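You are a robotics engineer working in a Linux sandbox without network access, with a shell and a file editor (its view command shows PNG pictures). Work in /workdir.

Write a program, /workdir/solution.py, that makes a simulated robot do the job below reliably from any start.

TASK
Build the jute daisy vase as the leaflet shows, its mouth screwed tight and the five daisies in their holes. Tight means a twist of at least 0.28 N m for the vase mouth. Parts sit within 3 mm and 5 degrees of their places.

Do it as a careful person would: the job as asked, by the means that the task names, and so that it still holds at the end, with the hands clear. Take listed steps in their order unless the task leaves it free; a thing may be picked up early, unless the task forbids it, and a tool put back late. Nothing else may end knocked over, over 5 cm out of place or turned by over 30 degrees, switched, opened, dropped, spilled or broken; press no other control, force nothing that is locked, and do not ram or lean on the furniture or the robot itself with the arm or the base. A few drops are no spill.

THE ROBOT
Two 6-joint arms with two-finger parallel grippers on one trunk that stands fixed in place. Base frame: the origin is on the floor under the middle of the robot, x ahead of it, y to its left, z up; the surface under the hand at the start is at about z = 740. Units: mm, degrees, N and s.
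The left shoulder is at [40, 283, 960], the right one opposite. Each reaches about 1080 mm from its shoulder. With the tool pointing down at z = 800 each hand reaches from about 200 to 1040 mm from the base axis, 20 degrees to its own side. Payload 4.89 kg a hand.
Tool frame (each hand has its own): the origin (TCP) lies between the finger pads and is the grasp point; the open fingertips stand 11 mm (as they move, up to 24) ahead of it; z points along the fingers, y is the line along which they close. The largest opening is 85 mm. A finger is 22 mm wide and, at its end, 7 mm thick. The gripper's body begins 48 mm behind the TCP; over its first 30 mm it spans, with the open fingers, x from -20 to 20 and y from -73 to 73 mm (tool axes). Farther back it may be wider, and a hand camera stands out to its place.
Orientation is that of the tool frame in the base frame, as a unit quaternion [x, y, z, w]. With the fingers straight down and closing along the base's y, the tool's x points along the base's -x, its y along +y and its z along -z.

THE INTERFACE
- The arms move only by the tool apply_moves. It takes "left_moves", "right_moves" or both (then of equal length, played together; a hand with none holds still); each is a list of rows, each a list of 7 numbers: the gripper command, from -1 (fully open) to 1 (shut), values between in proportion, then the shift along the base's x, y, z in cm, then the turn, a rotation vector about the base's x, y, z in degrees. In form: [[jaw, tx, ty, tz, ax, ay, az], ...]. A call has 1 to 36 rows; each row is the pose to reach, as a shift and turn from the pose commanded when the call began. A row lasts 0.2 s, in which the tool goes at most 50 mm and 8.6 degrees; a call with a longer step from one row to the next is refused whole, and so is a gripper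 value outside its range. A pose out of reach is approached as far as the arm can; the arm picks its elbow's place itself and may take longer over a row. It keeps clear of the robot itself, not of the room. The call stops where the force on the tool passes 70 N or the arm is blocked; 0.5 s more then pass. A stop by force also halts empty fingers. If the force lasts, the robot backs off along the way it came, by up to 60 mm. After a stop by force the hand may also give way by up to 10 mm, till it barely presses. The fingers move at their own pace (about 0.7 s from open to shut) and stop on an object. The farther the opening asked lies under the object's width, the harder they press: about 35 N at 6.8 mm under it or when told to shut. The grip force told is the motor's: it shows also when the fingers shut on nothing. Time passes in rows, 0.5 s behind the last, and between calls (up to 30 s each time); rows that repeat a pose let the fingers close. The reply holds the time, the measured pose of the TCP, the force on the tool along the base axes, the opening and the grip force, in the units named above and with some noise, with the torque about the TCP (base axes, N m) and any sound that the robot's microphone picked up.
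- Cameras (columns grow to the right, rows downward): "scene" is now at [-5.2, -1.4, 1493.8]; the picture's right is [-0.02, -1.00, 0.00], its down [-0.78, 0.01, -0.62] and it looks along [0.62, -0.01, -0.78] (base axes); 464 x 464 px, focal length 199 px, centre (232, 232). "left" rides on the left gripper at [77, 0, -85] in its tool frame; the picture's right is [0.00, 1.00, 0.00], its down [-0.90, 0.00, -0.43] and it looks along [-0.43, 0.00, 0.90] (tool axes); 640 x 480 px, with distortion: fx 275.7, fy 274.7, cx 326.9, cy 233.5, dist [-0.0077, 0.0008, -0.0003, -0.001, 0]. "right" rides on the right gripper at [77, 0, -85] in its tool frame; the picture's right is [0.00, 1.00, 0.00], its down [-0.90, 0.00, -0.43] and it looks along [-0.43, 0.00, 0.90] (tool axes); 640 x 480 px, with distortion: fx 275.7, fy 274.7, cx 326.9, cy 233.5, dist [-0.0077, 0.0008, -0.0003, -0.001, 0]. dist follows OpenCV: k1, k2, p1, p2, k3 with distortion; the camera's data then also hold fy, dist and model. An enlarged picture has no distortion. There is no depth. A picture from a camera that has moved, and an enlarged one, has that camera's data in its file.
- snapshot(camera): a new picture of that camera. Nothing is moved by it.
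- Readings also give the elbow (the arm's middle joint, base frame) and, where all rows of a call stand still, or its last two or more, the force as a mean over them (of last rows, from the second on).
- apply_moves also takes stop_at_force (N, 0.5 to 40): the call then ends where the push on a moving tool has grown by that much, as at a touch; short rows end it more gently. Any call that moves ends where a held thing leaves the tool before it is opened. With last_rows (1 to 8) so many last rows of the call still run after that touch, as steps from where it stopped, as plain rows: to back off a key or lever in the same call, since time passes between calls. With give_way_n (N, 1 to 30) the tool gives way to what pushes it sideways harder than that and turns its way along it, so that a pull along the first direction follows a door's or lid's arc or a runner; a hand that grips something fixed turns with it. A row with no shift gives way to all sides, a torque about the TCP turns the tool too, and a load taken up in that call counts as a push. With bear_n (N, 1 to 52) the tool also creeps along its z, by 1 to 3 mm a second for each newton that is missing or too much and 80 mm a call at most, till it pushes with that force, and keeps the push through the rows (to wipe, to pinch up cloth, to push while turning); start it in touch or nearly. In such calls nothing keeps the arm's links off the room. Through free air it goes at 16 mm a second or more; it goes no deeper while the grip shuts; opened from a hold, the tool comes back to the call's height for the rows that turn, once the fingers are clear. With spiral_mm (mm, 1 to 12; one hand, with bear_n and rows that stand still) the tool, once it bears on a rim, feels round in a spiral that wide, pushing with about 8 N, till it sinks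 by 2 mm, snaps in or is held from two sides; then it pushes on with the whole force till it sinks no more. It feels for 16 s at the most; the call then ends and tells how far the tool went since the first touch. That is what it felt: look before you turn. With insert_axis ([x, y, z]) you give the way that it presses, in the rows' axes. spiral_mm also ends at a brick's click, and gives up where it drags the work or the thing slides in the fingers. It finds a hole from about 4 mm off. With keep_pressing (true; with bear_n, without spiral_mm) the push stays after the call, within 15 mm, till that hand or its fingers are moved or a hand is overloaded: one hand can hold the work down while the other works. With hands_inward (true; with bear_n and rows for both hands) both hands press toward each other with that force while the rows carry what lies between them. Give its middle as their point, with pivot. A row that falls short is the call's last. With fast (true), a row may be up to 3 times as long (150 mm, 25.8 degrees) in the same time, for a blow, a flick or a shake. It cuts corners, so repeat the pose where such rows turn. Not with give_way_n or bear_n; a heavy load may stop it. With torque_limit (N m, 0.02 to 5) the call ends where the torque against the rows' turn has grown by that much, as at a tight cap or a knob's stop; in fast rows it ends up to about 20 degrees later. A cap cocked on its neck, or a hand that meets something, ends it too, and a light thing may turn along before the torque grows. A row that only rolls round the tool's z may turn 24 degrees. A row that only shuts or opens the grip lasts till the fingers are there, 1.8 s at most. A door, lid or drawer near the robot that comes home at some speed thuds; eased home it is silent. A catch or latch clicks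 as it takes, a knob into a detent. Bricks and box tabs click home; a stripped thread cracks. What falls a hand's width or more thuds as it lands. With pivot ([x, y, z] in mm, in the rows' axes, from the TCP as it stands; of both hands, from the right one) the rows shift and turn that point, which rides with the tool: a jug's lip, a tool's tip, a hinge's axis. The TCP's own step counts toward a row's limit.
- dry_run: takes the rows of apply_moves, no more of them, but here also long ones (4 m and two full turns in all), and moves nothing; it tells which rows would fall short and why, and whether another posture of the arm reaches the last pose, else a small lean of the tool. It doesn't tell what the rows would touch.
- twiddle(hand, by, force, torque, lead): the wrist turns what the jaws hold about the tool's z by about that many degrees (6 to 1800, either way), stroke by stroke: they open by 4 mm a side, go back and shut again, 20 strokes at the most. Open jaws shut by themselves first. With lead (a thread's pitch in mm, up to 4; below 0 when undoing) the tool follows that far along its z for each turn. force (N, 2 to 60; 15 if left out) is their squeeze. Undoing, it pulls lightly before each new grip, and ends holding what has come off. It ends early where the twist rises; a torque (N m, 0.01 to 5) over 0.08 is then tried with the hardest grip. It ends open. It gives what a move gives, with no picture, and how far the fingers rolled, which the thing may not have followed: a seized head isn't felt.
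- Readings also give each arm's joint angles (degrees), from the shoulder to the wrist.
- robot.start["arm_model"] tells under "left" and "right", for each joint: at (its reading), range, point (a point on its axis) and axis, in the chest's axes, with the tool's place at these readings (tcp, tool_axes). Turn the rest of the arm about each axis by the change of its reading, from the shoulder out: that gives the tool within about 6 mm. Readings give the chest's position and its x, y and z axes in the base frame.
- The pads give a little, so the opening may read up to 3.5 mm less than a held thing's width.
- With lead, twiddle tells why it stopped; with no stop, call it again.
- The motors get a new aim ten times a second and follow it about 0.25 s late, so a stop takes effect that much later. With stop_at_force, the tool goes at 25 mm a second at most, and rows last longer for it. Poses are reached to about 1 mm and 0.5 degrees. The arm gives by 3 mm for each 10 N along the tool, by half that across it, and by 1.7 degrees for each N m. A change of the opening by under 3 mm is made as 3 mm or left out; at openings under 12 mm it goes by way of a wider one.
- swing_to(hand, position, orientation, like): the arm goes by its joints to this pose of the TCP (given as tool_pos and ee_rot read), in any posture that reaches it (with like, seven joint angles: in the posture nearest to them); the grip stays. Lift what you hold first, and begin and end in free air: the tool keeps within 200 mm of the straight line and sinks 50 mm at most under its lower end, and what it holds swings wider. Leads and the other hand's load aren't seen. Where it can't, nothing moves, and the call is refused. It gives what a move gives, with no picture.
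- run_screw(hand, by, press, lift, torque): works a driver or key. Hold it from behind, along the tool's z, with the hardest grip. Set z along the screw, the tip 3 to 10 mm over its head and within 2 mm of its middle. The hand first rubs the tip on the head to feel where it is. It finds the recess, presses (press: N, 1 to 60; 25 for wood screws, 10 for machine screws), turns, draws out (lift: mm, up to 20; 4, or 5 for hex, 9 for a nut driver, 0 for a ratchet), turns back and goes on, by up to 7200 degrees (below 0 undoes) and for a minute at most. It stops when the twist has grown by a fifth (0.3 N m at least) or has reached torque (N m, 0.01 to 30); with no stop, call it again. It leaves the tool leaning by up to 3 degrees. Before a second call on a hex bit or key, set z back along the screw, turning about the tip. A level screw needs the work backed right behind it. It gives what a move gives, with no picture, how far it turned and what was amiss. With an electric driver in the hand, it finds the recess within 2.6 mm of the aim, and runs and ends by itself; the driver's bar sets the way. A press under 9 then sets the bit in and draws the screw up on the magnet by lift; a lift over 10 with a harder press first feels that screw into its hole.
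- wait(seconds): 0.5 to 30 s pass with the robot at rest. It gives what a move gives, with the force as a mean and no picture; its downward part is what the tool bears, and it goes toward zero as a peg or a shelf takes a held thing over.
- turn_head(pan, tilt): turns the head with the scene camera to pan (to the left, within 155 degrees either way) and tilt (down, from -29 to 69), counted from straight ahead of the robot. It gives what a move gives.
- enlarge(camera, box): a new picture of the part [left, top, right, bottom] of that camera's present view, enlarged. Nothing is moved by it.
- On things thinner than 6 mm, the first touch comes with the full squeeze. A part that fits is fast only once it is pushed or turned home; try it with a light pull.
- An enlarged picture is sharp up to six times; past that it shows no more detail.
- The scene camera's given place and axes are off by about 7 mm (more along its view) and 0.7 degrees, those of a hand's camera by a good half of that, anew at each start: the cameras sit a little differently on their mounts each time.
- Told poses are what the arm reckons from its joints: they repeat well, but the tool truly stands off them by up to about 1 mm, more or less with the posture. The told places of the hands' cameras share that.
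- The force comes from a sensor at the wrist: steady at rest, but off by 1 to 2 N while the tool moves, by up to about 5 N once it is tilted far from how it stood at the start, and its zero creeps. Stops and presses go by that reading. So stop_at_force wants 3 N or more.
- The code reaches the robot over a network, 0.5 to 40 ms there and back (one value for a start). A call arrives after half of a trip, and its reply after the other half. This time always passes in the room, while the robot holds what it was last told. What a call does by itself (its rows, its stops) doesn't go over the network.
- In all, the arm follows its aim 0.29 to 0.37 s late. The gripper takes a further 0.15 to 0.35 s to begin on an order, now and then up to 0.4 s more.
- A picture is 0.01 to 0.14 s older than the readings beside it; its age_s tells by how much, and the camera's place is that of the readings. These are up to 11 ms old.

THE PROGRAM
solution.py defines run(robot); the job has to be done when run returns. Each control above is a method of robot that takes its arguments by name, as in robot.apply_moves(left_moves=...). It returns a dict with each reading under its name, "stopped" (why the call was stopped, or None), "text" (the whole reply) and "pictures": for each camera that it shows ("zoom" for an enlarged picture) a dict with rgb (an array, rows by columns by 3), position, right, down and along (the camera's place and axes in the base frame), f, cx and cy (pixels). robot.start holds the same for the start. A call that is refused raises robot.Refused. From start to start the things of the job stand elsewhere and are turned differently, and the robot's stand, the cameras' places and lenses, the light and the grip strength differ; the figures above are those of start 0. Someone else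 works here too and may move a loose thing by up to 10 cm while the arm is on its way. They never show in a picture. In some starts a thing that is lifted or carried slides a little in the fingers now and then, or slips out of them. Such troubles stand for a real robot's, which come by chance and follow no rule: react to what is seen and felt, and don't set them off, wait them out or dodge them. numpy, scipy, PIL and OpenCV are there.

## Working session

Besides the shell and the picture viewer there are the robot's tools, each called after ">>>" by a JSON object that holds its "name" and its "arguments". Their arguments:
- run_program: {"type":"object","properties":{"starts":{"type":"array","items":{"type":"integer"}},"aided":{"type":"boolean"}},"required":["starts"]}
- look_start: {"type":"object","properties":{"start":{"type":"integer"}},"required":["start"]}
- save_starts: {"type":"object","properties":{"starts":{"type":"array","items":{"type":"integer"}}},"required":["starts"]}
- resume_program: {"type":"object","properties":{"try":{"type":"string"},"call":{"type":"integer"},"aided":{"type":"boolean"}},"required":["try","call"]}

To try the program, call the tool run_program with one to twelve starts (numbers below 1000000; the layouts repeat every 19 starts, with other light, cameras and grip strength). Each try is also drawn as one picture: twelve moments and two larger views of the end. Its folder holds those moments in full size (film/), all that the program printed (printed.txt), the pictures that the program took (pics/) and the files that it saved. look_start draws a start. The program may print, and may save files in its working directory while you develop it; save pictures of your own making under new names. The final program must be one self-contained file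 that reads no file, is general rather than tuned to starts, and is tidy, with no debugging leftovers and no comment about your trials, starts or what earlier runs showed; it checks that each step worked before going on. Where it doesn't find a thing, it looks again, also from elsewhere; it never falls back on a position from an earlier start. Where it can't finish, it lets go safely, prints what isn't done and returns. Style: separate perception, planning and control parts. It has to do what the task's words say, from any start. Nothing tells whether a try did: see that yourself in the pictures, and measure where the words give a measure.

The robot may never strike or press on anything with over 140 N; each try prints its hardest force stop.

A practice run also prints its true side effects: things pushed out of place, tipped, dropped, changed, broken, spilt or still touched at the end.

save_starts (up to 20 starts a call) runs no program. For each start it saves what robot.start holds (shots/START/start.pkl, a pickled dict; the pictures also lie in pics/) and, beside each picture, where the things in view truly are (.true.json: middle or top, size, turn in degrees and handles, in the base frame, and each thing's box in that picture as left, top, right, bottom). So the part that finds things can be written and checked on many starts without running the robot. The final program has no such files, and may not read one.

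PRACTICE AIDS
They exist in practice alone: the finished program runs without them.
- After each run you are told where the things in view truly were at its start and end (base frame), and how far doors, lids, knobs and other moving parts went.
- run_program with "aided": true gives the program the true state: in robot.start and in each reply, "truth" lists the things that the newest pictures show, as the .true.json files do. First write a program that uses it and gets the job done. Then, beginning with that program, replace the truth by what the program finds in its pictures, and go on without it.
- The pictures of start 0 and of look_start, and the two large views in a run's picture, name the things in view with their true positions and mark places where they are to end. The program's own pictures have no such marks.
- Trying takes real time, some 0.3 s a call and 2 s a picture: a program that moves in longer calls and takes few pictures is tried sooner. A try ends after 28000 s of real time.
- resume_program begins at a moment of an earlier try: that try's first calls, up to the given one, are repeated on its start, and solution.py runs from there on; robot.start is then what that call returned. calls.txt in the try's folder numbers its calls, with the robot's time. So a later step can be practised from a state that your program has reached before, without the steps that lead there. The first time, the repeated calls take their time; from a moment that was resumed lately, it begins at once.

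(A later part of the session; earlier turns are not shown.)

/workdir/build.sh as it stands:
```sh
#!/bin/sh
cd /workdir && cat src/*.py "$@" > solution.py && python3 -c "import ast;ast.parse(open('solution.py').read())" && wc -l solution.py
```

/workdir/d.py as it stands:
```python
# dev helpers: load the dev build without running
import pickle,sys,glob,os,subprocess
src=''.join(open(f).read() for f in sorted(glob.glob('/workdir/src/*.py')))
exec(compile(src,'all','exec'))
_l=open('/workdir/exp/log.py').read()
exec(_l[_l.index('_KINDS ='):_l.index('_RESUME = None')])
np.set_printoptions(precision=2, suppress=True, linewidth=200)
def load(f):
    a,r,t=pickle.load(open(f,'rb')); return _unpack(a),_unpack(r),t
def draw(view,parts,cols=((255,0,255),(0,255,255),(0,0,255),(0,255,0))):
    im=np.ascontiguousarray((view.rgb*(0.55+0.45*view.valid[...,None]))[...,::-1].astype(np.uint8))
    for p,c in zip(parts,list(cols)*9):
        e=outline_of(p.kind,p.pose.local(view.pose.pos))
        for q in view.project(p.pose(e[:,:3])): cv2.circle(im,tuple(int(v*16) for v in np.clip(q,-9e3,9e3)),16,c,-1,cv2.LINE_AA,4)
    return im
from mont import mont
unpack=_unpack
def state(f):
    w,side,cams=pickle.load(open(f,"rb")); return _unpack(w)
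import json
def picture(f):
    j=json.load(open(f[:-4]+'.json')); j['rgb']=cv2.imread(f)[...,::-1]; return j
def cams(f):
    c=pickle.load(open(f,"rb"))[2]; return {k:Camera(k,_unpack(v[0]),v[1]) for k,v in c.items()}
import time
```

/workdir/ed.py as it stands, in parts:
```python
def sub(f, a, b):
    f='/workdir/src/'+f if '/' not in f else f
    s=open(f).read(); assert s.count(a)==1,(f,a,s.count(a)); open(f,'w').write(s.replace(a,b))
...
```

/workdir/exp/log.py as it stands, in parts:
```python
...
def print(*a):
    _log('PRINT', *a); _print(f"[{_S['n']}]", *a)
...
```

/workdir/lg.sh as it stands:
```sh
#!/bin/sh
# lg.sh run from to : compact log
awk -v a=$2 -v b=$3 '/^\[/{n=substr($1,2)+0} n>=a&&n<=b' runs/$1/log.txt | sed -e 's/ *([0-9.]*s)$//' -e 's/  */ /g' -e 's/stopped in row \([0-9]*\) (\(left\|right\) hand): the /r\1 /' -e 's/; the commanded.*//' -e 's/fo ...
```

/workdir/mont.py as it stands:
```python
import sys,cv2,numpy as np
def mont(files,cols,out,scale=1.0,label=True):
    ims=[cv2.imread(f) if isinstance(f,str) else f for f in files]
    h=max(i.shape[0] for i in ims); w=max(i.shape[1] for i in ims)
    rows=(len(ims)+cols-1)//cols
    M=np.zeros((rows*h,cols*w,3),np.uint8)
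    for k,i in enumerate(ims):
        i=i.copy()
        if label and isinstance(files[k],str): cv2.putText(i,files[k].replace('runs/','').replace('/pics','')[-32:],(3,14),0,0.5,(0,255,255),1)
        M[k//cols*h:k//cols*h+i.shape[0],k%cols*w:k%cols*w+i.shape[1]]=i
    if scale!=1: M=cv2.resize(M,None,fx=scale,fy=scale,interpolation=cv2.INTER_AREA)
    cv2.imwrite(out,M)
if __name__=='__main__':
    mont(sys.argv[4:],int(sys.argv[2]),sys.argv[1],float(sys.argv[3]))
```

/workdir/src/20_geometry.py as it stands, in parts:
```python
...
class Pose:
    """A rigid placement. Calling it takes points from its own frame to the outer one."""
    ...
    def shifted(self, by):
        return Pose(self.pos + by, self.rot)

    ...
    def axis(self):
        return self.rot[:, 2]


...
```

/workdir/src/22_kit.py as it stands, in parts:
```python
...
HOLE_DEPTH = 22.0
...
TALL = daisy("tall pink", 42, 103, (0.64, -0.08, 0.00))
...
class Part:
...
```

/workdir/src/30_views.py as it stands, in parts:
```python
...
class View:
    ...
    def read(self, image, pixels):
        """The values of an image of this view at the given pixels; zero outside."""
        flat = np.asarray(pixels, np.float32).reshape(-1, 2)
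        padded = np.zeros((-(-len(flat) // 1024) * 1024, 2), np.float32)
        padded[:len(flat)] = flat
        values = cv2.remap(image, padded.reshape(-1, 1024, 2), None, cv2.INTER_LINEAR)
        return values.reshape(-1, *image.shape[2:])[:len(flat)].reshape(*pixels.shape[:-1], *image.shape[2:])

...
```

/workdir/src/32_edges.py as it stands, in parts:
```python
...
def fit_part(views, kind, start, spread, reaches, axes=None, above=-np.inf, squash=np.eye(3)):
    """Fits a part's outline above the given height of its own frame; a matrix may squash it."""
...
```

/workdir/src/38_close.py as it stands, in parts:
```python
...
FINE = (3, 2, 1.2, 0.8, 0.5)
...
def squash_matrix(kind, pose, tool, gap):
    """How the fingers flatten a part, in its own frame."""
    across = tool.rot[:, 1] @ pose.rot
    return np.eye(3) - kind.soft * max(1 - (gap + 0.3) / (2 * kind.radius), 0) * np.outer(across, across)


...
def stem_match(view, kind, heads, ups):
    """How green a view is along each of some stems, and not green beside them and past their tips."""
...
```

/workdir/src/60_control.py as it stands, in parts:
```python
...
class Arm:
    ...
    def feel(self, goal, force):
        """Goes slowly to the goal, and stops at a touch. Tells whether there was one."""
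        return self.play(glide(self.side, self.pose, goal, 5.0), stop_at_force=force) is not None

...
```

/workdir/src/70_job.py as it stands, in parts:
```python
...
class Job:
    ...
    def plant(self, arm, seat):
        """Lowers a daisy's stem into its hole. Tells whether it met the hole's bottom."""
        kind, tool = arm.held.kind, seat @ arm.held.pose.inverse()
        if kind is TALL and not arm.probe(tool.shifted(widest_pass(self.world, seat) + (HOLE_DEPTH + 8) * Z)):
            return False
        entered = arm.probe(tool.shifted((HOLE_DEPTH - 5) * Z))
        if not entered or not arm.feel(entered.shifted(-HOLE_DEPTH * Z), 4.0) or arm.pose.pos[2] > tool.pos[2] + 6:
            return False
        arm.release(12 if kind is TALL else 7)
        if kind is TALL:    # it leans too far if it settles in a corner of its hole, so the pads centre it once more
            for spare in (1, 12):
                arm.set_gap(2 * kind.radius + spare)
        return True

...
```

```bash
cd /workdir; ./lg.sh 048_start342 395 576 | cut -c1-230 | head -110
```

```text
[398 679] block_offset right [0.85 -1.02 -0.59]
[398 679] block_offset scene [-0. -0. -0.]
[398 679] fit_held_daisy tall pink daisy at [674.72 55.47 1063.58] tilt 1.4 score 0.83 err [-0.29 0.64 -4.41] tt 1 yaw -50.0 slid [2.53 0.02 1.99] turned [-0.03 -1.11 0.03]
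[400 681] feel False left [0.73 0.27 -0.02] F [0.7 -1.7 -0.6] gap 33.3 sq 10.7
[401 682] feel False left [-0.77 0.27 -0.44] F [0.4 -2.3 -0.7] gap 33.3 sq 10.3
[402 683] feel False left [-0.17 -0.43 -0.15] F [0.6 -2.1 -0.7] gap 33.3 sq 10.5
[403 684] feel False left [-0.07 0.07 0.13] F [0.8 -2.1 -0.9] gap 33.3 sq 10.4
[404 685] feel False left [-0.07 -0.03 0.21] F [0.4 -2. -0.9] gap 33.3 sq 10.5
[405 686] feel False left [-0.07 -0.23 0.09] F [0.4 -1.8 -0.7] gap 33.3 sq 10.2
[406 686] feel False left [-0.17 -0.13 -0.23] F [0.8 -1.9 -1.] gap 33.3 sq 10.2
[407 687] feel False left [-0.17 -0.03 -0.45] F [1. -1.9 -1.2] gap 33.3 sq 10.8
[408 688] feel False left [0.83 -0.33 0.54] F [1. -2. -1.1] gap 33.3 sq 11.1
[409 689] feel False left [-0.37 -0.23 0.22] F [1.1 -1.8 -0.9] gap 33.3 sq 10.9
[410 690] feel False left [-0.17 -0.03 -0.1] F [0.6 -1.6 -0.8] gap 33.3 sq 10.4
[411 691] feel False left [1.03 -0.23 -0.32] F [0.7 -2.2 -1.1] gap 33.3 sq 10.6
[412 692] feel False left [-0.07 -0.03 -0.04] F [1. -2.3 -0.9] gap 33.3 sq 10.3
[413 692] feel False left [-0.27 -0.03 0.35] F [0.4 -1.7 -1.] gap 33.3 sq 10.1
[414 693] feel False left [-0.27 -0.13 0.03] F [0.8 -2.2 -1.2] gap 33.3 sq 10.7
[415 694] feel False left [-0.07 -0.23 -0.19] F [0.7 -1.9 -0.8] gap 33.3 sq 10.6
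[416 695] feel False left [0.03 0.67 -0.21] F [0.6 -2. -0.6] gap 33.3 sq 10.3
[417 696] feel False left [-0.07 0.97 0.47] F [0.7 -1.9 -1.2] gap 33.3 sq 10.5
[418 697] feel False left [0.13 -0.43 0.46] F [0.9 -1.7 -0.8] gap 33.3 sq 10.0
[419 698] feel False left [0.23 0.37 -0.41] F [0.6 -2.5 -1.3] gap 33.3 sq 10.9
[420 698] feel False left [0.13 0.17 -0.02] F [1.1 -1.8 -0.9] gap 33.3 sq 11.3
[421 699] feel False left [0.33 -0.43 -0.03] F [0.5 -1.6 -0.9] gap 33.3 sq 10.4
[422 700] feel False left [0.23 -0.33 -0.34] F [0.7 -2.2 -0.7] gap 33.3 sq 10.2
[423 701] feel False left [-0.07 0.57 -0.04] F [0.2 -2.1 -0.8] gap 33.3 sq 10.6
[424 703] feel False left [-0.47 0.37 0.46] F [0.7 -2.3 -0.1] gap 33.3 sq 10.3
[429 707] block_offset right [0.76 -0.93 -0.52]
[429 707] block_offset scene [-0. -0. -0.]
[429 707] fit_held_daisy tall pink daisy at [674.94 55.87 1066.] tilt 0.1 score 0.83 err [0.04 -0.18 -4.] tt 0 yaw -50.0 slid [0.08 -0.07 -0.35] turned [-0.01 0.24 0.01]
[431 710] feel False left [0. -0.15 0.28] F [0.8 -2.1 -0.7] gap 33.3 sq 10.4
[432 710] feel False left [0. 0.15 0.05] F [0.6 -1.9 -0.8] gap 33.3 sq 10.7
[433 711] feel False left [-0.5 0.05 -0.27] F [1. -1.9 -0.4] gap 33.3 sq 9.8
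[434 712] feel False left [-0.3 0.05 -0.2] F [0.6 -1.9 -0.8] gap 33.3 sq 10.7
[435 713] feel False left [-0.3 0.25 0.48] F [1. -2.1 -0.9] gap 33.3 sq 10.9
[436 714] feel False left [0.7 -0.05 0.15] F [0.7 -2.3 -1.2] gap 33.3 sq 10.2
[437 715] feel False left [0.6 0.05 -0.07] F [0.6 -2.1 -0.6] gap 33.3 sq 10.3
[438 716] feel False left [-0.5 0.15 -0.5] F [0.8 -1.7 -1.1] gap 33.3 sq 10.4
[439 716] feel False left [0.5 0.05 0.58] F [0.9 -1.8 -1.3] gap 33.3 sq 10.5
[440 717] feel False left [-0.5 -0.05 -0.74] F [0.3 -2.2 -0.2] gap 33.3 sq 10.0
[441 718] feel False left [0.4 -0.15 0.23] F [0.5 -2.4 -0.6] gap 33.3 sq 11.0
[442 719] feel False left [0.5 -0.15 -0.19] F [0.4 -1.8 -1.3] gap 33.3 sq 10.3
[443 720] feel False left [-0.1 -0.15 -0.12] F [0.5 -1.9 -0.8] gap 33.3 sq 10.8
[444 721] feel False left [-0.2 -0.45 -0.04] F [0.7 -1.9 -0.5] gap 33.3 sq 10.4
[445 722] feel False left [-0.3 -0.15 0.43] F [0.7 -1.6 -0.6] gap 33.3 sq 10.7
[446 722] feel False left [0.1 0.75 0.11] F [0.9 -1.6 -1.1] gap 33.3 sq 10.2
[447 723] feel False left [0. -0.35 0.08] F [0.5 -1.9 -0.5] gap 33.3 sq 11.1
[448 724] feel False left [0.2 -0.15 -0.24] F [0.7 -2. -0.8] gap 33.3 sq 10.5
[449 725] feel False left [-0.1 -0.15 0.04] F [0.4 -2.2 -1.] gap 33.3 sq 10.7
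[450 726] feel False left [0.1 0.05 -0.29] F [0.9 -1.8 -0.3] gap 33.3 sq 10.0
[451 727] feel False left [-0.3 -0.25 0.04] F [1. -1.9 -0.8] gap 33.3 sq 10.4
[452 728] feel False left [0.1 0.95 -0.42] F [0.8 -1.8 -0.7] gap 33.3 sq 10.2
[453 729] feel False left [0.1 -0.25 0.13] F [0.9 -1.6 -0.7] gap 33.3 sq 11.1
[454 730] feel False left [0.4 -0.15 -0.03] F [1. -1.8 -0.5] gap 33.3 sq 10.4
[455 730] feel False left [0.4 -0.05 0.41] F [1.4 -1.5 -0.4] gap 33.3 sq 11.1
[456 732] feel False left [0.3 -0.05 0.51] F [0.5 -1.9 1.] gap 33.3 sq 9.8
[461 736] block_offset right [0.68 -0.29 -0.15]
[461 736] block_offset scene [-0. -0. -0.]
[461 736] fit_held_daisy tall pink daisy at [674.4 56.23 1065.78] tilt 0.6 score 0.81 err [-0.25 0.58 -4.21] tt 0 yaw -51.0 slid [0.41 -0.09 0.36] turned [-0.02 -0.3 0.02]
[463 739] feel False left [0.2 -0.02 -0.13] F [0.9 -1.9 -1.] gap 33.3 sq 10.9
[464 740] feel False left [0.2 0.28 0.03] F [0.5 -1.9 -0.5] gap 33.3 sq 10.6
[465 741] feel False left [0.2 0.18 0.1] F [0.9 -2. -0.3] gap 33.3 sq 11.0
[466 742] feel False left [-0. 0.18 0.16] F [0.5 -2.3 -1.4] gap 33.3 sq 10.4
[467 742] feel False left [-0. -0.02 0.03] F [0.6 -2.2 -1.] gap 33.3 sq 10.5
[468 743] feel False left [0.1 0.38 -0.2] F [0.8 -2.2 -0.3] gap 33.3 sq 11.4
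[469 744] feel False left [-0.1 0.18 0.56] F [0.8 -2.7 -0.9] gap 33.3 sq 10.5
[470 745] feel False left [-0. -0.52 -0.07] F [0.7 -2.1 -0.8] gap 33.3 sq 10.7
[471 746] feel False left [0.2 -0.32 -0.3] F [0.6 -2. -0.8] gap 33.3 sq 9.7
[472 747] feel False left [-0. 0.48 0.06] F [1.2 -2.3 -0.9] gap 33.3 sq 10.8
[473 748] feel False left [-0.1 0.18 -0.37] F [0.4 -2. -1.3] gap 33.3 sq 10.1
[474 748] feel False left [-0. 0.08 0.19] F [0.8 -2.6 -0.5] gap 33.3 sq 10.8
[475 749] feel False left [-0.1 -0.02 -0.14] F [0.3 -2.1 -0.9] gap 33.3 sq 10.5
[476 750] feel False left [-0.1 0.18 0.93] F [0.2 -2.2 -0.7] gap 33.3 sq 10.6
[477 751] feel False left [-0. 0.08 -0.31] F [0.8 -2.1 -0.8] gap 33.3 sq 11.1
[478 752] feel False left [-0.2 -0.12 -0.14] F [0.4 -2.4 -0.4] gap 33.3 sq 10.3
[479 753] feel False left [-0.2 -0.32 0.02] F [0.2 -1.9 -1.] gap 33.3 sq 10.9
[480 754] feel False left [-0.1 -0.32 -0.31] F [0.8 -1.8 -0.9] gap 33.3 sq 10.9
[481 754] feel False left [-0.2 -0.22 0.16] F [0.5 -1.8 -0.3] gap 33.3 sq 10.4
[482 755] feel False left [0.1 -0.42 0.12] F [0.6 -2.1 -0.5] gap 33.3 sq 10.9
[483 756] feel False left [-0. -0.42 -0.38] F [0.7 -2. -0.9] gap 33.3 sq 10.7
[484 757] feel False left [-0.2 -0.42 0.45] F [0.7 -2. -1.2] gap 33.3 sq 10.6
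[485 758] feel False left [-0.1 0.68 -0.13] F [0.7 -2.1 -1.] gap 33.3 sq 10.1
[486 759] feel False left [-0. 0.38 0.2] F [0.8 -2.3 -0.9] gap 33.3 sq 10.8
[487 760] feel False left [-0. 0.48 -0.28] F [0.5 -2. -0.6] gap 33.3 sq 10.1
[488 761] feel False left [-0.2 0.08 0.22] F [0.1 -2. -0.5] gap 33.3 sq 10.5
[490 765] PRINT tall pink daisy: it does not go in; looking again.
[492 772] feel False left [0.29 0.12 -0.05] F [-1.9 0.4 1.7] gap 33.3 sq 9.8
[511 803] find_parts
[528 836] find_parts 
 tall pink daisy at [468.65 95.24 760.29] tilt 79.1 score 0.83 err [1.04 0.45 -0.57] tt 79 yaw 14.0
[528 836] STEP tall pink daisy
[528 836] plan_move tall pink daisy side -1 builds True slant 60 lean 19 w 42.0 cost 0.6
[532 849] refit tall pink daisy at [468.29 95.25 760.69] tilt 79.1 score 0.77 err [0.81 0.54 -0.21] tt 79 yaw 14.0 moved 0.5
[532 849] plan_move tall pink daisy side -1 builds True slant 60 lean 19 w 42.0 cost 0.6
[535 852] is_there True 0.78
[536 854] feel False left [-0.42 -0.02 -0.51] F [-1.8 0.2 0.5] gap 58.0 sq 0.0
[538 858] grip True gap 32.8 of 42.0 squeeze 10.1
[542 865] block_offset right [0. 0. 0.]
[542 865] block_offset scene [-0. -0. -0.]
[542 865] fit_held_daisy tall pink daisy at [674.33 56. 1065.65] tilt 0.3 score 0.82 err [0.21 0.21 -0.35] tt 0 yaw -59.0 slid [0.9 0.16 0.22] turned [0.1 -0.13 -0.17]
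[544 868] feel False left [0.39 -0.27 -0.35] F [1.4 -3.1 -1.4] gap 32.8 sq 10.4
[545 868] feel False left [-0.01 -0.27 -0.49] F [1.7 -3. -1.] gap 32.8 sq 10.4
[546 869] feel False left [0.39 -0.27 0.26] F [1.6 -3.4 -1.2] gap 32.8 sq 9.9
[547 870] feel False left [0.09 0.03 0.22] F [0.8 -2.8 -0.6] gap 32.8 sq 10.0
[548 871] feel False left [0.19 -0.07 -0.23] F [1. -2.7 -0.9] gap 32.8 sq 10.0
[549 872] feel False left [-0.11 -0.07 0.13] F [1.2 -2.9 -1.1] gap 32.8 sq 10.1
[550 873] feel False left [0.09 -0.27 0.28] F [1.3 -2.9 -0.9] gap 32.8 sq 10.1
[551 874] feel False left [-0.01 0.93 -0.06] F [0.9 -2.9 -1.8] gap 32.8 sq 10.8
[552 874] feel False left [0.09 -0.17 -0.21] F [1.9 -3.3 -0.5] gap 32.8 sq 10.3
```

```bash
cd /workdir && ./lg.sh 048_start339 335 372 | cut -c1-260 | head -30
```

```text
[336 558] is_there True 0.78
[337 560] feel False left [0.28 -0.1 0.25] F [-0.3 -0.3 0.6] gap 24.4 sq 0.0
[339 563] grip True gap 6.7 of 9.0 squeeze 31.1
[343 574] feel False left [-0.36 -0.01 -0.26] F [0.6 0.3 0.] gap 6.4 sq 31.2
[345 577] STEP middling white daisy
[345 577] plan_move middling white daisy side -1 builds True slant 60 lean 20 w 29.0 cost 1.5
[349 582] refit middling white daisy at [453.71 -27.57 755.55] tilt 79.3 score 0.76 err [1.08 1.79 0.05] tt 80 yaw -4.0 moved 1.6
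[349 582] plan_move middling white daisy side -1 builds True slant 60 lean 19 w 29.0 cost 1.5
[352 586] is_there True 0.77
[353 588] feel False left [-0.35 0.45 0.] F [0.7 -0.6 1.1] gap 45.2 sq 0.1
[355 591] grip True gap 22.9 of 29.0 squeeze 7.1
[359 598] block_offset right [-0.19 -0.35 -0.39]
[359 598] block_offset scene [0.97 -1.83 0.95]
[359 598] fit_held_daisy middling white daisy at [603.67 0.19 1041.76] tilt 8.6 score 0.77 err [-0.09 0.32 -0.85] tt 1 yaw 129.0 slid [3.87 -0.55 -4.45] turned [-0.15 -8.63 0.21]
[359 598] PRINT middling white daisy: it sits askew in the fingers; looking again.
[361 604] stop: r5 force
[361 604] feel True left [0.17 -0.1 1.02] F [1.6 -0.6 -1.3] gap 22.9 sq 7.1
```

```bash
cd /workdir && export OMP_NUM_THREADS=1 && python - <<'E'
exec(open('d.py').read())
f=glob.glob('runs/048_start342/d398_fit_held_daisy*.pkl')[0]
a,r,t=load(f)
views,held,tool,gap=a[:4]
tr=[x for x in t if x['name'].startswith('tall')][0]
true=Part(TALL,Pose(np.array(tr['centre'])+r.pose.rot@[0,0,47],r.pose.rot))
print(tr, r.pose.pos,true.pose.pos,(tool@held.pose).pos)
ims=[draw(v,[r,true]) for v in views]
h=700
cv2.imwrite('/tmp/a.png',np.hstack([cv2.resize(i,None,fx=h/i.shape[0],fy=h/i.shape[0]) for i in ims]))
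for dz in range(-2,8,1):
    s=fit_part(views,TALL,r.pose.shifted(dz*Z),[2,2,2,2.5,2.5,0],FINE,squash=squash_matrix(TALL,r.pose,tool,gap))
    print(dz,s.pose.pos,s.score,[stem_match(v,TALL,s.pose.pos[None],s.pose.axis[None]) for v in views])
E
```

```text
{'name': 'tall twine daisy', 'centre': [675.0, 56.0, 1021.0], 'size': [42.0, 42.0, 103.0], 'yaw': -50.0, 'tilt': 1, 'foot_top_z': [969.0, 1073.0]} [ 674.72   55.47 1063.58] [ 675.01   54.83 1067.99] [ 674.72   56.11 1066.73]
-2 [ 674.71   56.14 1061.17] 0.7899352195450268 [array([0.84]), array([0.75])]
-1 [ 674.79   55.26 1062.74] 0.7888122761419051 [array([0.9]), array([0.76])]
0 [ 674.72   55.45 1063.6 ] 0.8209091996396257 [array([0.91]), array([0.76])]
1 [ 674.76   55.62 1065.52] 0.830006286060513 [array([0.9]), array([0.75])]
2 [ 674.75   56.35 1065.67] 0.7864232534248493 [array([0.9]), array([0.75])]
3 [ 674.75   55.24 1066.69] 0.8150937109674425 [array([0.87]), array([0.75])]
4 [ 674.81   55.31 1068.28] 0.8048780487804879 [array([0.84]), array([0.75])]
5 [ 674.81   55.31 1068.28] 0.8048780487804879 [array([0.84]), array([0.75])]
6 [ 674.76   55.75 1069.33] 0.7805395729094387 [array([0.85]), array([0.76])]
7 [ 674.73   55.98 1070.22] 0.7676300270163281 [array([0.87]), array([0.76])]
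```

View /tmp/a.png

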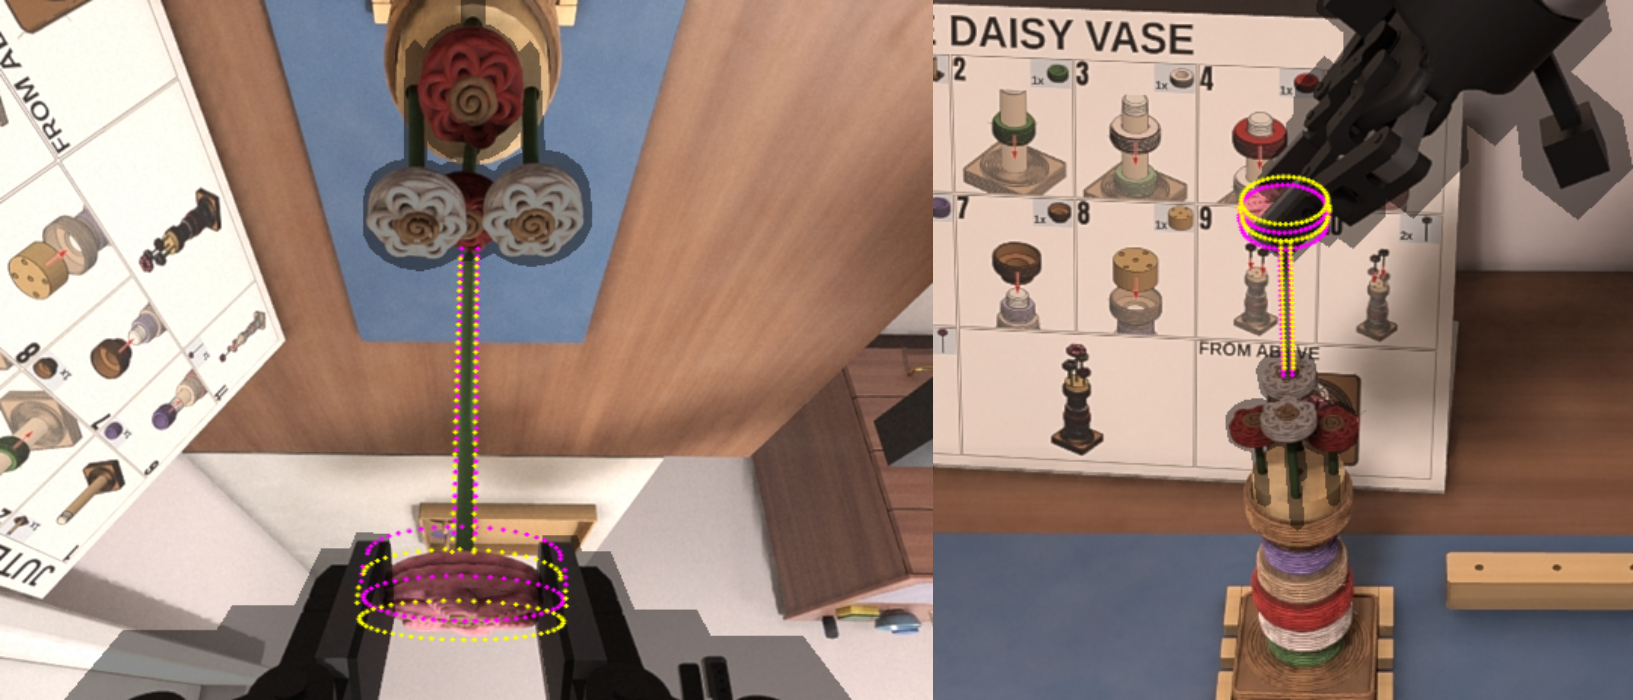

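```bash
cd /workdir && export OMP_NUM_THREADS=1 && python - <<'E'
from ed import *
sub('70_job.py','''        if not entered or not arm.feel(entered.shifted(-HOLE_DEPTH * Z), 4.0) or arm.pose.pos[2] > tool.pos[2] + 6:
            return False
''','''        landed = entered and any(arm.feel(entered.shifted(-(HOLE_DEPTH + more) * Z), 4.0) for more in (0, 6))
        if not landed or arm.pose.pos[2] > tool.pos[2] + 6:
            return False
''')
E
./build.sh && python t_lint.py && ./build.sh exp/log.py
```

```text
2314 solution.py
once: ['__call__', '__matmul__']
long: []
2415 solution.py
```

>>> {"name": "run_program", "arguments": {"starts": [350,351,352,353,354,355,356,357,358,359,360,361], "aided": true}}

```text
start 350: the program ran to its end; ended at 762 s after 477 calls; force stops 0; side effects: none; picture: runs/049_start350/film.png
truly, at the start (base frame, mm): green wound ring middle [667.0, 287.0, 758.0], turned -69.0 degrees; cream wound ring middle [814.0, 211.0, 758.0], turned -135.0 degrees; red wound ring middle [786.0, 423.0, 758.0], turned 171.0 degrees; beige wound ring middle [866.0, 303.0, 758.0], turned -19.0 degrees; purple wound ring middle [736.0, 213.0, 758.0], turned -90.0 degrees; five-hole stem block middle [658.0, -141.0, 760.0], turned 164.0 degrees; short twine daisy middle [832.0, -308.0, 768.0], turned 30.0 degrees; short twine daisy middle [923.0, -29.0, 749.0], turned 153.0 degrees; middling twine daisy middle [784.0, -94.0, 758.0], turned 8.0 degrees; middling twine daisy middle [781.0, -211.0, 756.0], turned 154.0 degrees; tall twine daisy middle [886.0, 92.0, 757.0], turned -76.0 degrees; vase mouth middle [740.0, -2.0, 764.0], turned -63.0 degrees; vase foot middle [775.0, 105.0, 812.0], turned -90.0 degrees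; project board middle [775.0, 105.0, 756.0], turned -90.0 degrees
truly, at the end (base frame, mm): green wound ring middle [775.0, 106.0, 774.0], turned -83.0 degrees; cream wound ring middle [775.0, 105.0, 793.0], turned -151.0 degrees; red wound ring middle [775.0, 105.0, 812.0], turned 142.0 degrees; beige wound ring middle [775.0, 105.0, 831.0], turned -54.0 degrees; purple wound ring middle [775.0, 105.0, 850.0], turned -113.0 degrees; five-hole stem block middle [774.0, 106.0, 889.0], turned -179.0 degrees; short twine daisy middle [774.0, 86.0, 908.0], turned 58.0 degrees; short twine daisy middle [774.0, 126.0, 908.0], turned 144.0 degrees; middling twine daisy middle [754.0, 107.0, 919.0], turned 128.0 degrees; middling twine daisy middle [795.0, 108.0, 919.0], turned 166.0 degrees; tall twine daisy middle [774.0, 106.0, 931.0], turned -168.0 degrees; vase mouth middle [775.0, 105.0, 875.0], turned -125.0 degrees
[216] The mouth is tight: it bore 0.93 N m.
[476] The vase is built.

start 351: the program ran to its end; ended at 698 s after 420 calls; force stops 0; side effects: none; picture: runs/049_start351/film.png
truly, at the start (base frame, mm): green wound ring middle [620.0, 245.0, 758.0], turned -90.0 degrees; cream wound ring middle [743.0, 167.0, 758.0], turned -30.0 degrees; red wound ring middle [678.0, 347.0, 758.0], turned -159.0 degrees; beige wound ring middle [715.0, 255.0, 758.0], turned -90.0 degrees; purple wound ring middle [579.0, 40.0, 758.0], turned -111.0 degrees; five-hole stem block middle [554.0, -159.0, 759.0], turned 103.0 degrees; short twine daisy middle [785.0, -211.0, 764.0], turned -114.0 degrees; short twine daisy middle [760.0, 56.0, 764.0], turned 179.0 degrees; middling twine daisy middle [703.0, -137.0, 758.0],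 turned -4.0 degrees; middling twine daisy middle [664.0, -206.0, 758.0], turned 76.0 degrees; tall twine daisy middle [780.0, -36.0, 761.0], turned 178.0 degrees; vase mouth middle [575.0, -47.0, 764.0], turned -134.0 degrees; vase foot middle [675.0, 55.0, 812.0], turned -90.0 degrees; project board middle [675.0, 55.0, 756.0], turned -90.0 degrees
truly, at the end (base frame, mm): green wound ring middle [675.0, 56.0, 774.0], turned -105.0 degrees; cream wound ring middle [675.0, 55.0, 793.0], turned -44.0 degrees; red wound ring middle [675.0, 55.0, 812.0], turned 160.0 degrees; beige wound ring middle [675.0, 55.0, 831.0], turned -124.0 degrees; purple wound ring middle [675.0, 55.0, 850.0], turned -124.0 degrees; five-hole stem block middle [674.0, 55.0, 889.0], turned 89.0 degrees; short twine daisy middle [675.0, 37.0, 908.0], turned 167.0 degrees; short twine daisy middle [674.0, 74.0, 908.0], turned -3.0 degrees; middling twine daisy middle [655.0, 57.0, 919.0], turned 112.0 degrees; middling twine daisy middle [695.0, 56.0, 919.0], turned 164.0 degrees; tall twine daisy middle [673.0, 57.0, 931.0], turned -19.0 degrees; vase mouth middle [675.0, 55.0, 875.0], turned 164.0 degrees
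[201] The mouth is tight: it bore 0.72 N m.
[419] The vase is built.

start 352: the program ran to its end; ended at 843 s after 503 calls; force stops 0; side effects: none; picture: runs/049_start352/film.png
truly, at the start (base frame, mm): green wound ring middle [727.0, 379.0, 758.0], turned -177.0 degrees; cream wound ring middle [790.0, 163.0, 758.0], turned 44.0 degrees; red wound ring middle [800.0, 332.0, 758.0], turned 86.0 degrees; beige wound ring middle [787.0, 251.0, 758.0], turned -63.0 degrees; purple wound ring middle [640.0, 219.0, 758.0], turned -34.0 degrees; five-hole stem block middle [637.0, 100.0, 762.0], turned -7.0 degrees; short twine daisy middle [878.0, -289.0, 768.0], turned 151.0 degrees; short twine daisy middle [852.0, 55.0, 749.0], turned -52.0 degrees; middling twine daisy middle [837.0, -35.0, 754.0], turned -20.0 degrees; middling twine daisy middle [823.0, -200.0, 758.0], turned 173.0 degrees; tall twine daisy middle [831.0, -131.0, 757.0], turned 32.0 degrees; vase mouth middle [675.0, -60.0, 764.0], turned -90.0 degrees; vase foot middle [725.0, 55.0, 812.0], turned -90.0 degrees; project board middle [725.0, 55.0, 756.0], turned -90.0 degrees
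truly, at the end (base frame, mm): green wound ring middle [725.0, 56.0, 774.0], turned 150.0 degrees; cream wound ring middle [725.0, 56.0, 793.0], turned 28.0 degrees; red wound ring middle [724.0, 55.0, 812.0], turned 57.0 degrees; beige wound ring middle [725.0, 55.0, 831.0], turned -93.0 degrees; purple wound ring middle [725.0, 54.0, 850.0], turned -57.0 degrees; five-hole stem block middle [725.0, 56.0, 889.0], turned 1.0 degrees; short twine daisy middle [726.0, 38.0, 908.0], turned -35.0 degrees; short twine daisy middle [724.0, 76.0, 908.0], turned -57.0 degrees; middling twine daisy middle [743.0, 55.0, 919.0], turned 176.0 degrees; middling twine daisy middle [704.0, 54.0, 919.0], turned 111.0 degrees; tall twine daisy middle [724.0, 57.0, 931.0], turned 168.0 degrees; vase mouth middle [725.0, 55.0, 875.0], turned -151.0 degrees
[218] The mouth is tight: it bore 0.82 N m.
[228] stem block: it has been moved; looking again.
[502] The vase is built.

start 353: the program ran to its end; ended at 632 s after 387 calls; force stops 0; side effects: none; picture: runs/049_start353/film.png
truly, at the start (base frame, mm): green wound ring middle [533.0, 236.0, 758.0], turned 87.0 degrees; cream wound ring middle [714.0, 156.0, 758.0], turned 47.0 degrees; red wound ring middle [652.0, 360.0, 758.0], turned -133.0 degrees; beige wound ring middle [665.0, 255.0, 758.0], turned -90.0 degrees; purple wound ring middle [575.0, 165.0, 758.0], turned -90.0 degrees; five-hole stem block middle [572.0, -195.0, 762.0], turned -111.0 degrees; short twine daisy middle [524.0, -202.0, 756.0], turned -162.0 degrees; short twine daisy middle [731.0, 228.0, 764.0], turned -156.0 degrees; middling twine daisy middle [636.0, -21.0, 758.0], turned -97.0 degrees; middling twine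 daisy middle [672.0, -302.0, 749.0], turned 98.0 degrees; tall twine daisy middle [728.0, -54.0, 761.0], turned -176.0 degrees; vase mouth middle [523.0, -70.0, 764.0], turned 73.0 degrees; vase foot middle [625.0, 55.0, 812.0], turned -90.0 degrees; project board middle [625.0, 55.0, 756.0], turned -90.0 degrees; vase leaflet middle [909.0, 88.0, 873.0], turned -91.0 degrees
truly, at the end (base frame, mm): green wound ring middle [626.0, 55.0, 774.0], turned 64.0 degrees; cream wound ring middle [625.0, 56.0, 793.0], turned 35.0 degrees; red wound ring middle [625.0, 55.0, 812.0], turned -169.0 degrees; beige wound ring middle [626.0, 54.0, 831.0], turned -113.0 degrees; purple wound ring middle [626.0, 55.0, 850.0], turned -114.0 degrees; five-hole stem block middle [624.0, 55.0, 889.0], turned -90.0 degrees; short twine daisy middle [625.0, 37.0, 908.0], turned 125.0 degrees; short twine daisy middle [625.0, 74.0, 908.0], turned -10.0 degrees; middling twine daisy middle [605.0, 57.0, 919.0], turned -171.0 degrees; tall twine daisy middle [624.0, 55.0, 931.0], turned 161.0 degrees; vase mouth middle [625.0, 55.0, 875.0], turned -11.0 degrees
[199] The mouth is tight: it bore 0.92 N m.
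[386] The vase is built.

start 354: the program ran to its end; ended at 690 s after 433 calls; force stops 0; side effects: none; picture: runs/049_start354/film.png
truly, at the start (base frame, mm): green wound ring middle [639.0, 297.0, 758.0], turned -55.0 degrees; cream wound ring middle [728.0, 212.0, 758.0], turned 23.0 degrees; red wound ring middle [798.0, 358.0, 758.0], turned -48.0 degrees; beige wound ring middle [814.0, 248.0, 758.0], turned 14.0 degrees; purple wound ring middle [626.0, 112.0, 758.0], turned 114.0 degrees; five-hole stem block middle [606.0, -130.0, 760.0], turned 55.0 degrees; short twine daisy middle [724.0, -170.0, 764.0], turned -82.0 degrees; short twine daisy middle [757.0, 4.0, 764.0], turned -177.0 degrees; middling twine daisy middle [840.0, 55.0, 753.0], turned 44.0 degrees; middling twine daisy middle [836.0, -151.0, 753.0], turned 126.0 degrees; tall twine daisy middle [763.0, -74.0, 775.0], turned -79.0 degrees; vase mouth middle [746.0, -243.0, 760.0], turned -62.0 degrees; vase foot middle [725.0, 105.0, 812.0], turned -90.0 degrees
truly, at the end (base frame, mm): green wound ring middle [724.0, 105.0, 774.0], turned -78.0 degrees; cream wound ring middle [725.0, 106.0, 793.0], turned 9.0 degrees; red wound ring middle [725.0, 105.0, 812.0], turned -77.0 degrees; beige wound ring middle [725.0, 106.0, 831.0], turned -6.0 degrees; purple wound ring middle [724.0, 105.0, 850.0], turned 101.0 degrees; five-hole stem block middle [725.0, 106.0, 889.0], turned -1.0 degrees; short twine daisy middle [724.0, 86.0, 908.0], turned -20.0 degrees; short twine daisy middle [725.0, 124.0, 908.0], turned 56.0 degrees; middling twine daisy middle [707.0, 108.0, 919.0], turned 145.0 degrees; middling twine daisy middle [746.0, 107.0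, 919.0], turned 166.0 degrees; tall twine daisy middle [724.0, 104.0, 931.0], turned 10.0 degrees; vase mouth middle [725.0, 105.0, 875.0], turned -104.0 degrees
[214] The mouth is tight: it bore 0.83 N m.
[432] The vase is built.

start 355: the program ran to its end; ended at 657 s after 423 calls; force stops 0; side effects: none; picture: runs/049_start355/film.png
truly, at the start (base frame, mm): green wound ring middle [741.0, 506.0, 754.0], turned 124.0 degrees; cream wound ring middle [825.0, 265.0, 758.0], turned -90.0 degrees; red wound ring middle [824.0, 439.0, 758.0], turned -73.0 degrees; beige wound ring middle [835.0, 356.0, 758.0], turned -7.0 degrees; purple wound ring middle [690.0, 250.0, 758.0], turned -39.0 degrees; five-hole stem block middle [774.0, -151.0, 762.0], turned -77.0 degrees; short twine daisy middle [686.0, 145.0, 764.0], turned -65.0 degrees; short twine daisy middle [882.0, 39.0, 764.0], turned -66.0 degrees; middling twine daisy middle [790.0, 5.0, 758.0], turned -171.0 degrees; middling twine daisy middle [843.0, -238.0, 749.0], turned -100.0 degrees; tall twine daisy middle [901.0, 203.0, 757.0], turned -152.0 degrees; vase mouth middle [653.0, 49.0, 761.0], turned -102.0 degrees; vase foot middle [775.0, 155.0, 812.0], turned -90.0 degrees; project board middle [775.0, 155.0, 756.0], turned -90.0 degrees
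truly, at the end (base frame, mm): green wound ring middle [774.0, 155.0, 774.0], turned 80.0 degrees; cream wound ring middle [775.0, 155.0, 793.0], turned -109.0 degrees; red wound ring middle [774.0, 155.0, 812.0], turned -102.0 degrees; beige wound ring middle [775.0, 155.0, 831.0], turned -36.0 degrees; purple wound ring middle [775.0, 156.0, 850.0], turned -62.0 degrees; five-hole stem block middle [775.0, 156.0, 889.0], turned -91.0 degrees; short twine daisy middle [775.0, 136.0, 908.0], turned -20.0 degrees; short twine daisy middle [774.0, 175.0, 908.0], turned -10.0 degrees; middling twine daisy middle [754.0, 157.0, 919.0], turned -177.0 degrees; middling twine daisy middle [794.0, 157.0, 919.0], turned 177.0 degrees; tall twine daisy middle [775.0, 156.0, 931.0], turned 111.0 degrees; vase mouth middle [775.0, 155.0, 875.0], turned -165.0 degrees
[206] The mouth is tight: it bore 0.75 N m.
[422] The vase is built.

start 356: the program ran to its end; ended at 636 s after 399 calls; force stops 0; side effects: none; picture: runs/049_start356/film.png
truly, at the start (base frame, mm): green wound ring middle [681.0, 135.0, 758.0], turned -155.0 degrees; cream wound ring middle [819.0, 86.0, 758.0], turned -101.0 degrees; red wound ring middle [694.0, 255.0, 758.0], turned 145.0 degrees; beige wound ring middle [825.0, -16.0, 758.0], turned 8.0 degrees; purple wound ring middle [801.0, 258.0, 758.0], turned -23.0 degrees; five-hole stem block middle [629.0, -146.0, 762.0], turned -115.0 degrees; short twine daisy middle [725.0, -350.0, 763.0], turned -147.0 degrees; short twine daisy middle [779.0, -150.0, 780.0], turned -90.0 degrees; middling twine daisy middle [723.0, -140.0, 758.0], turned -39.0 degrees; middling twine daisy middle [830.0, -379.0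, 753.0], turned -13.0 degrees; tall twine daisy middle [779.0, -246.0, 803.0], turned -90.0 degrees; vase mouth middle [635.0, -34.0, 764.0], turned -84.0 degrees; vase foot middle [725.0, -45.0, 812.0], turned -90.0 degrees
truly, at the end (base frame, mm): green wound ring middle [725.0, -45.0, 774.0], turned -168.0 degrees; cream wound ring middle [725.0, -45.0, 793.0], turned -120.0 degrees; red wound ring middle [725.0, -45.0, 812.0], turned 116.0 degrees; beige wound ring middle [725.0, -45.0, 831.0], turned -4.0 degrees; purple wound ring middle [725.0, -45.0, 850.0], turned -57.0 degrees; five-hole stem block middle [725.0, -46.0, 889.0], turned -91.0 degrees; short twine daisy middle [725.0, -66.0, 908.0], turned 180.0 degrees; short twine daisy middle [725.0, -26.0, 908.0], turned 170.0 degrees; middling twine daisy middle [746.0, -48.0, 919.0], turned -166.0 degrees; middling twine daisy middle [707.0, -44.0, 919.0], turned 136.0 degrees; tall twine daisy middle [725.0, -47.0, 931.0], turned -29.0 degrees; vase mouth middle [725.0, -45.0, 875.0], turned -156.0 degrees
truly, parts that move: light switch rocker turns from -7 (shut) to 7 (open) degrees: 7 at the start, 7 to 7 on the way, 7 at the end
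[210] The mouth is tight: it bore 0.77 N m.
[398] The vase is built.

start 357: the program ran to its end; ended at 664 s after 421 calls; force stops 0; side effects: none; picture: runs/049_start357/film.png
truly, at the start (base frame, mm): green wound ring middle [616.0, 108.0, 758.0], turned 1.0 degrees; cream wound ring middle [824.0, 82.0, 758.0], turned 15.0 degrees; red wound ring middle [604.0, 293.0, 756.0], turned 91.0 degrees; beige wound ring middle [765.0, 255.0, 758.0], turned -90.0 degrees; purple wound ring middle [792.0, 326.0, 758.0], turned -124.0 degrees; five-hole stem block middle [661.0, -192.0, 762.0], turned 94.0 degrees; short twine daisy middle [706.0, -288.0, 753.0], turned -6.0 degrees; short twine daisy middle [780.0, -50.0, 779.0], turned -90.0 degrees; middling twine daisy middle [783.0, -284.0, 753.0], turned -53.0 degrees; tall twine daisy middle [751.0, -157.0, 774.0], turned -116.0 degrees; vase mouth middle [682.0, -42.0, 764.0], turned 169.0 degrees; vase foot middle [725.0, 55.0, 812.0], turned -90.0 degrees; project board middle [725.0, 55.0, 756.0], turned -90.0 degrees
truly, at the end (base frame, mm): green wound ring middle [724.0, 56.0, 774.0], turned -13.0 degrees; cream wound ring middle [725.0, 56.0, 793.0], turned 9.0 degrees; red wound ring middle [725.0, 56.0, 812.0], turned 61.0 degrees; beige wound ring middle [725.0, 56.0, 831.0], turned -123.0 degrees; purple wound ring middle [725.0, 56.0, 850.0], turned -160.0 degrees; five-hole stem block middle [724.0, 55.0, 889.0], turned 92.0 degrees; short twine daisy middle [724.0, 35.0, 908.0], turned -51.0 degrees; short twine daisy middle [724.0, 73.0, 908.0], turned -17.0 degrees; middling twine daisy middle [706.0, 56.0, 919.0], turned 124.0 degrees; middling twine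 daisy middle [742.0, 57.0, 919.0], turned -164.0 degrees; tall twine daisy middle [724.0, 55.0, 931.0], turned 170.0 degrees; vase mouth middle [725.0, 55.0, 875.0], turned 108.0 degrees
[217] The mouth is tight: it bore 0.94 N m.
[420] The vase is built.

start 358: the program ran to its end; ended at 662 s after 418 calls; force stops 0; side effects: none; picture: runs/049_start358/film.png
truly, at the start (base frame, mm): green wound ring middle [677.0, 307.0, 758.0], turned 123.0 degrees; cream wound ring middle [679.0, 92.0, 758.0], turned -102.0 degrees; red wound ring middle [585.0, 275.0, 758.0], turned -90.0 degrees; beige wound ring middle [665.0, 205.0, 758.0], turned -90.0 degrees; purple wound ring middle [530.0, 123.0, 758.0], turned 110.0 degrees; five-hole stem block middle [569.0, -175.0, 762.0], turned 84.0 degrees; short twine daisy middle [734.0, -285.0, 754.0], turned 147.0 degrees; short twine daisy middle [734.0, -20.0, 754.0], turned 60.0 degrees; middling twine daisy middle [667.0, -74.0, 758.0], turned 134.0 degrees; middling twine daisy middle [662.0, -336.0, 753.0], turned 45.0 degrees; tall twine daisy middle [740.0, -128.0, 757.0], turned -159.0 degrees; vase mouth middle [551.0, -89.0, 764.0], turned -176.0 degrees; vase leaflet middle [909.0, 93.0, 873.0], turned -96.0 degrees; vase foot middle [625.0, 5.0, 812.0], turned -90.0 degrees; project board middle [625.0, 5.0, 756.0], turned -90.0 degrees
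truly, at the end (base frame, mm): green wound ring middle [625.0, 5.0, 774.0], turned 91.0 degrees; cream wound ring middle [625.0, 6.0, 793.0], turned -113.0 degrees; red wound ring middle [625.0, 6.0, 812.0], turned -118.0 degrees; beige wound ring middle [625.0, 6.0, 831.0], turned -118.0 degrees; purple wound ring middle [625.0, 5.0, 850.0], turned 83.0 degrees; five-hole stem block middle [624.0, 5.0, 889.0], turned 91.0 degrees; short twine daisy middle [623.0, 25.0, 908.0], turned 8.0 degrees; short twine daisy middle [625.0, -14.0, 908.0], turned 159.0 degrees; middling twine daisy middle [605.0, 6.0, 919.0], turned 107.0 degrees; tall twine daisy middle [623.0, 7.0, 931.0], turned 139.0 degrees; vase mouth middle [625.0, 5.0, 875.0], turned 121.0 degrees
[206] The mouth is tight: it bore 0.98 N m.
[409] tall pink daisy: it does not sit in its place; looking again.
[417] The vase is built.

start 359: the program ran to its end; ended at 695 s after 440 calls; force stops 0; side effects: none; picture: runs/049_start359/film.png
truly, at the start (base frame, mm): green wound ring middle [648.0, 350.0, 758.0], turned -29.0 degrees; cream wound ring middle [764.0, 263.0, 758.0], turned -15.0 degrees; red wound ring middle [731.0, 481.0, 758.0], turned -90.0 degrees; beige wound ring middle [765.0, 355.0, 758.0], turned -90.0 degrees; purple wound ring middle [645.0, 267.0, 758.0], turned -168.0 degrees; five-hole stem block middle [637.0, -100.0, 762.0], turned -12.0 degrees; short twine daisy middle [743.0, -233.0, 749.0], turned -119.0 degrees; short twine daisy middle [825.0, -22.0, 764.0], turned -14.0 degrees; middling twine daisy middle [810.0, 99.0, 758.0], turned -171.0 degrees; middling twine daisy middle [748.0, -108.0, 758.0], turned -180.0 degrees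; tall twine daisy middle [731.0, -43.0, 761.0], turned 178.0 degrees; vase mouth middle [675.0, 40.0, 764.0], turned -90.0 degrees; vase foot middle [725.0, 155.0, 812.0], turned -90.0 degrees; project board middle [725.0, 155.0, 756.0], turned -90.0 degrees
truly, at the end (base frame, mm): green wound ring middle [725.0, 156.0, 774.0], turned -53.0 degrees; cream wound ring middle [725.0, 156.0, 793.0], turned -31.0 degrees; red wound ring middle [725.0, 156.0, 812.0], turned -130.0 degrees; beige wound ring middle [725.0, 155.0, 831.0], turned -120.0 degrees; purple wound ring middle [724.0, 155.0, 850.0], turned 165.0 degrees; five-hole stem block middle [724.0, 156.0, 889.0], turned 0.0 degrees; short twine daisy middle [725.0, 176.0, 908.0], turned 164.0 degrees; short twine daisy middle [724.0, 136.0, 908.0], turned 166.0 degrees; middling twine daisy middle [745.0, 157.0, 919.0], turned -43.0 degrees; middling twine daisy middle [706.0, 154.0, 919.0], turned 23.0 degrees; tall twine daisy middle [723.0, 158.0, 931.0], turned 18.0 degrees; vase mouth middle [725.0, 155.0, 875.0], turned -152.0 degrees
[220] The mouth is tight: it bore 0.86 N m.
[439] The vase is built.

start 360: the program ran to its end; ended at 841 s after 485 calls; force stops 0; side effects: none; picture: runs/049_start360/film.png
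truly, at the start (base frame, mm): green wound ring middle [743.0, 142.0, 758.0], turned 25.0 degrees; cream wound ring middle [876.0, 218.0, 758.0], turned 92.0 degrees; red wound ring middle [675.0, 273.0, 758.0], turned 123.0 degrees; beige wound ring middle [865.0, 89.0, 758.0], turned 86.0 degrees; purple wound ring middle [684.0, 24.0, 758.0], turned 73.0 degrees; five-hole stem block middle [739.0, -145.0, 762.0], turned 148.0 degrees; short twine daisy middle [873.0, -261.0, 764.0], turned -169.0 degrees; short twine daisy middle [875.0, 16.0, 756.0], turned 36.0 degrees; middling twine daisy middle [898.0, -66.0, 754.0], turned -65.0 degrees; middling twine daisy middle [667.0, -199.0, 754.0], turned 101.0 degrees; tall twine daisy middle [799.0, -43.0, 761.0], turned 128.0 degrees; vase mouth middle [725.0, -60.0, 764.0], turned -90.0 degrees; vase foot middle [775.0, 55.0, 812.0], turned -90.0 degrees; project board middle [775.0, 55.0, 756.0], turned -90.0 degrees
truly, at the end (base frame, mm): green wound ring middle [775.0, 55.0, 774.0], turned 18.0 degrees; cream wound ring middle [775.0, 56.0, 793.0], turned 82.0 degrees; red wound ring middle [775.0, 56.0, 812.0], turned 99.0 degrees; beige wound ring middle [774.0, 55.0, 831.0], turned 132.0 degrees; purple wound ring middle [774.0, 56.0, 850.0], turned 67.0 degrees; five-hole stem block middle [775.0, 55.0, 889.0], turned 90.0 degrees; short twine daisy middle [775.0, 35.0, 908.0], turned -132.0 degrees; short twine daisy middle [775.0, 74.0, 908.0], turned 103.0 degrees; middling twine daisy middle [756.0, 56.0, 919.0], turned 158.0 degrees; middling twine daisy middle [796.0, 57.0, 919.0], turned 166.0 degrees; tall twine daisy middle [775.0, 56.0, 931.0], turned 169.0 degrees; vase mouth middle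 [775.0, 55.0, 875.0], turned 142.0 degrees
[30] green ring: it has been moved; looking again.
[225] The mouth is tight: it bore 0.77 N m.
[309] short red daisy: it slipped out of the fingers; looking again.
[484] The vase is built.

start 361: the program ran to its end; ended at 818 s after 477 calls; force stops 0; side effects: none; picture: runs/049_start361/film.png
truly, at the start (base frame, mm): green wound ring middle [570.0, 66.0, 758.0], turned -9.0 degrees; cream wound ring middle [702.0, 185.0, 758.0], turned 89.0 degrees; red wound ring middle [595.0, 287.0, 758.0], turned -134.0 degrees; beige wound ring middle [769.0, 263.0, 758.0], turned -133.0 degrees; purple wound ring middle [750.0, 343.0, 758.0], turned -89.0 degrees; five-hole stem block middle [570.0, -192.0, 762.0], turned -164.0 degrees; short twine daisy middle [743.0, -329.0, 749.0], turned 133.0 degrees; short twine daisy middle [771.0, 28.0, 764.0], turned -154.0 degrees; middling twine daisy middle [764.0, -63.0, 788.0], turned -104.0 degrees; middling twine daisy middle [697.0, -205.0, 758.0], turned 3.0 degrees; tall twine daisy middle [729.0, -146.0, 803.0], turned -90.0 degrees; vase mouth middle [579.0, -42.0, 764.0], turned 10.0 degrees; vase foot middle [675.0, 55.0, 812.0], turned -90.0 degrees; project board middle [675.0, 55.0, 756.0], turned -90.0 degrees
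truly, at the end (base frame, mm): green wound ring middle [675.0, 55.0, 774.0], turned -21.0 degrees; cream wound ring middle [674.0, 55.0, 793.0], turned 72.0 degrees; red wound ring middle [675.0, 56.0, 812.0], turned -162.0 degrees; beige wound ring middle [674.0, 55.0, 831.0], turned -164.0 degrees; purple wound ring middle [674.0, 55.0, 850.0], turned -133.0 degrees; five-hole stem block middle [674.0, 55.0, 889.0], turned -180.0 degrees; short twine daisy middle [675.0, 35.0, 908.0], turned -101.0 degrees; short twine daisy middle [675.0, 73.0, 908.0], turned -5.0 degrees; middling twine daisy middle [656.0, 53.0, 919.0], turned -45.0 degrees; middling twine daisy middle [695.0, 56.0, 919.0], turned -37.0 degrees; tall twine daisy middle [674.0, 56.0, 931.0], turned -140.0 degrees; vase mouth middle [675.0, 55.0, 875.0], turned -54.0 degrees
[210] The mouth is tight: it bore 0.84 N m.
[360] middling white daisy: it is not where it was; looking again.
[476] The vase is built.
```

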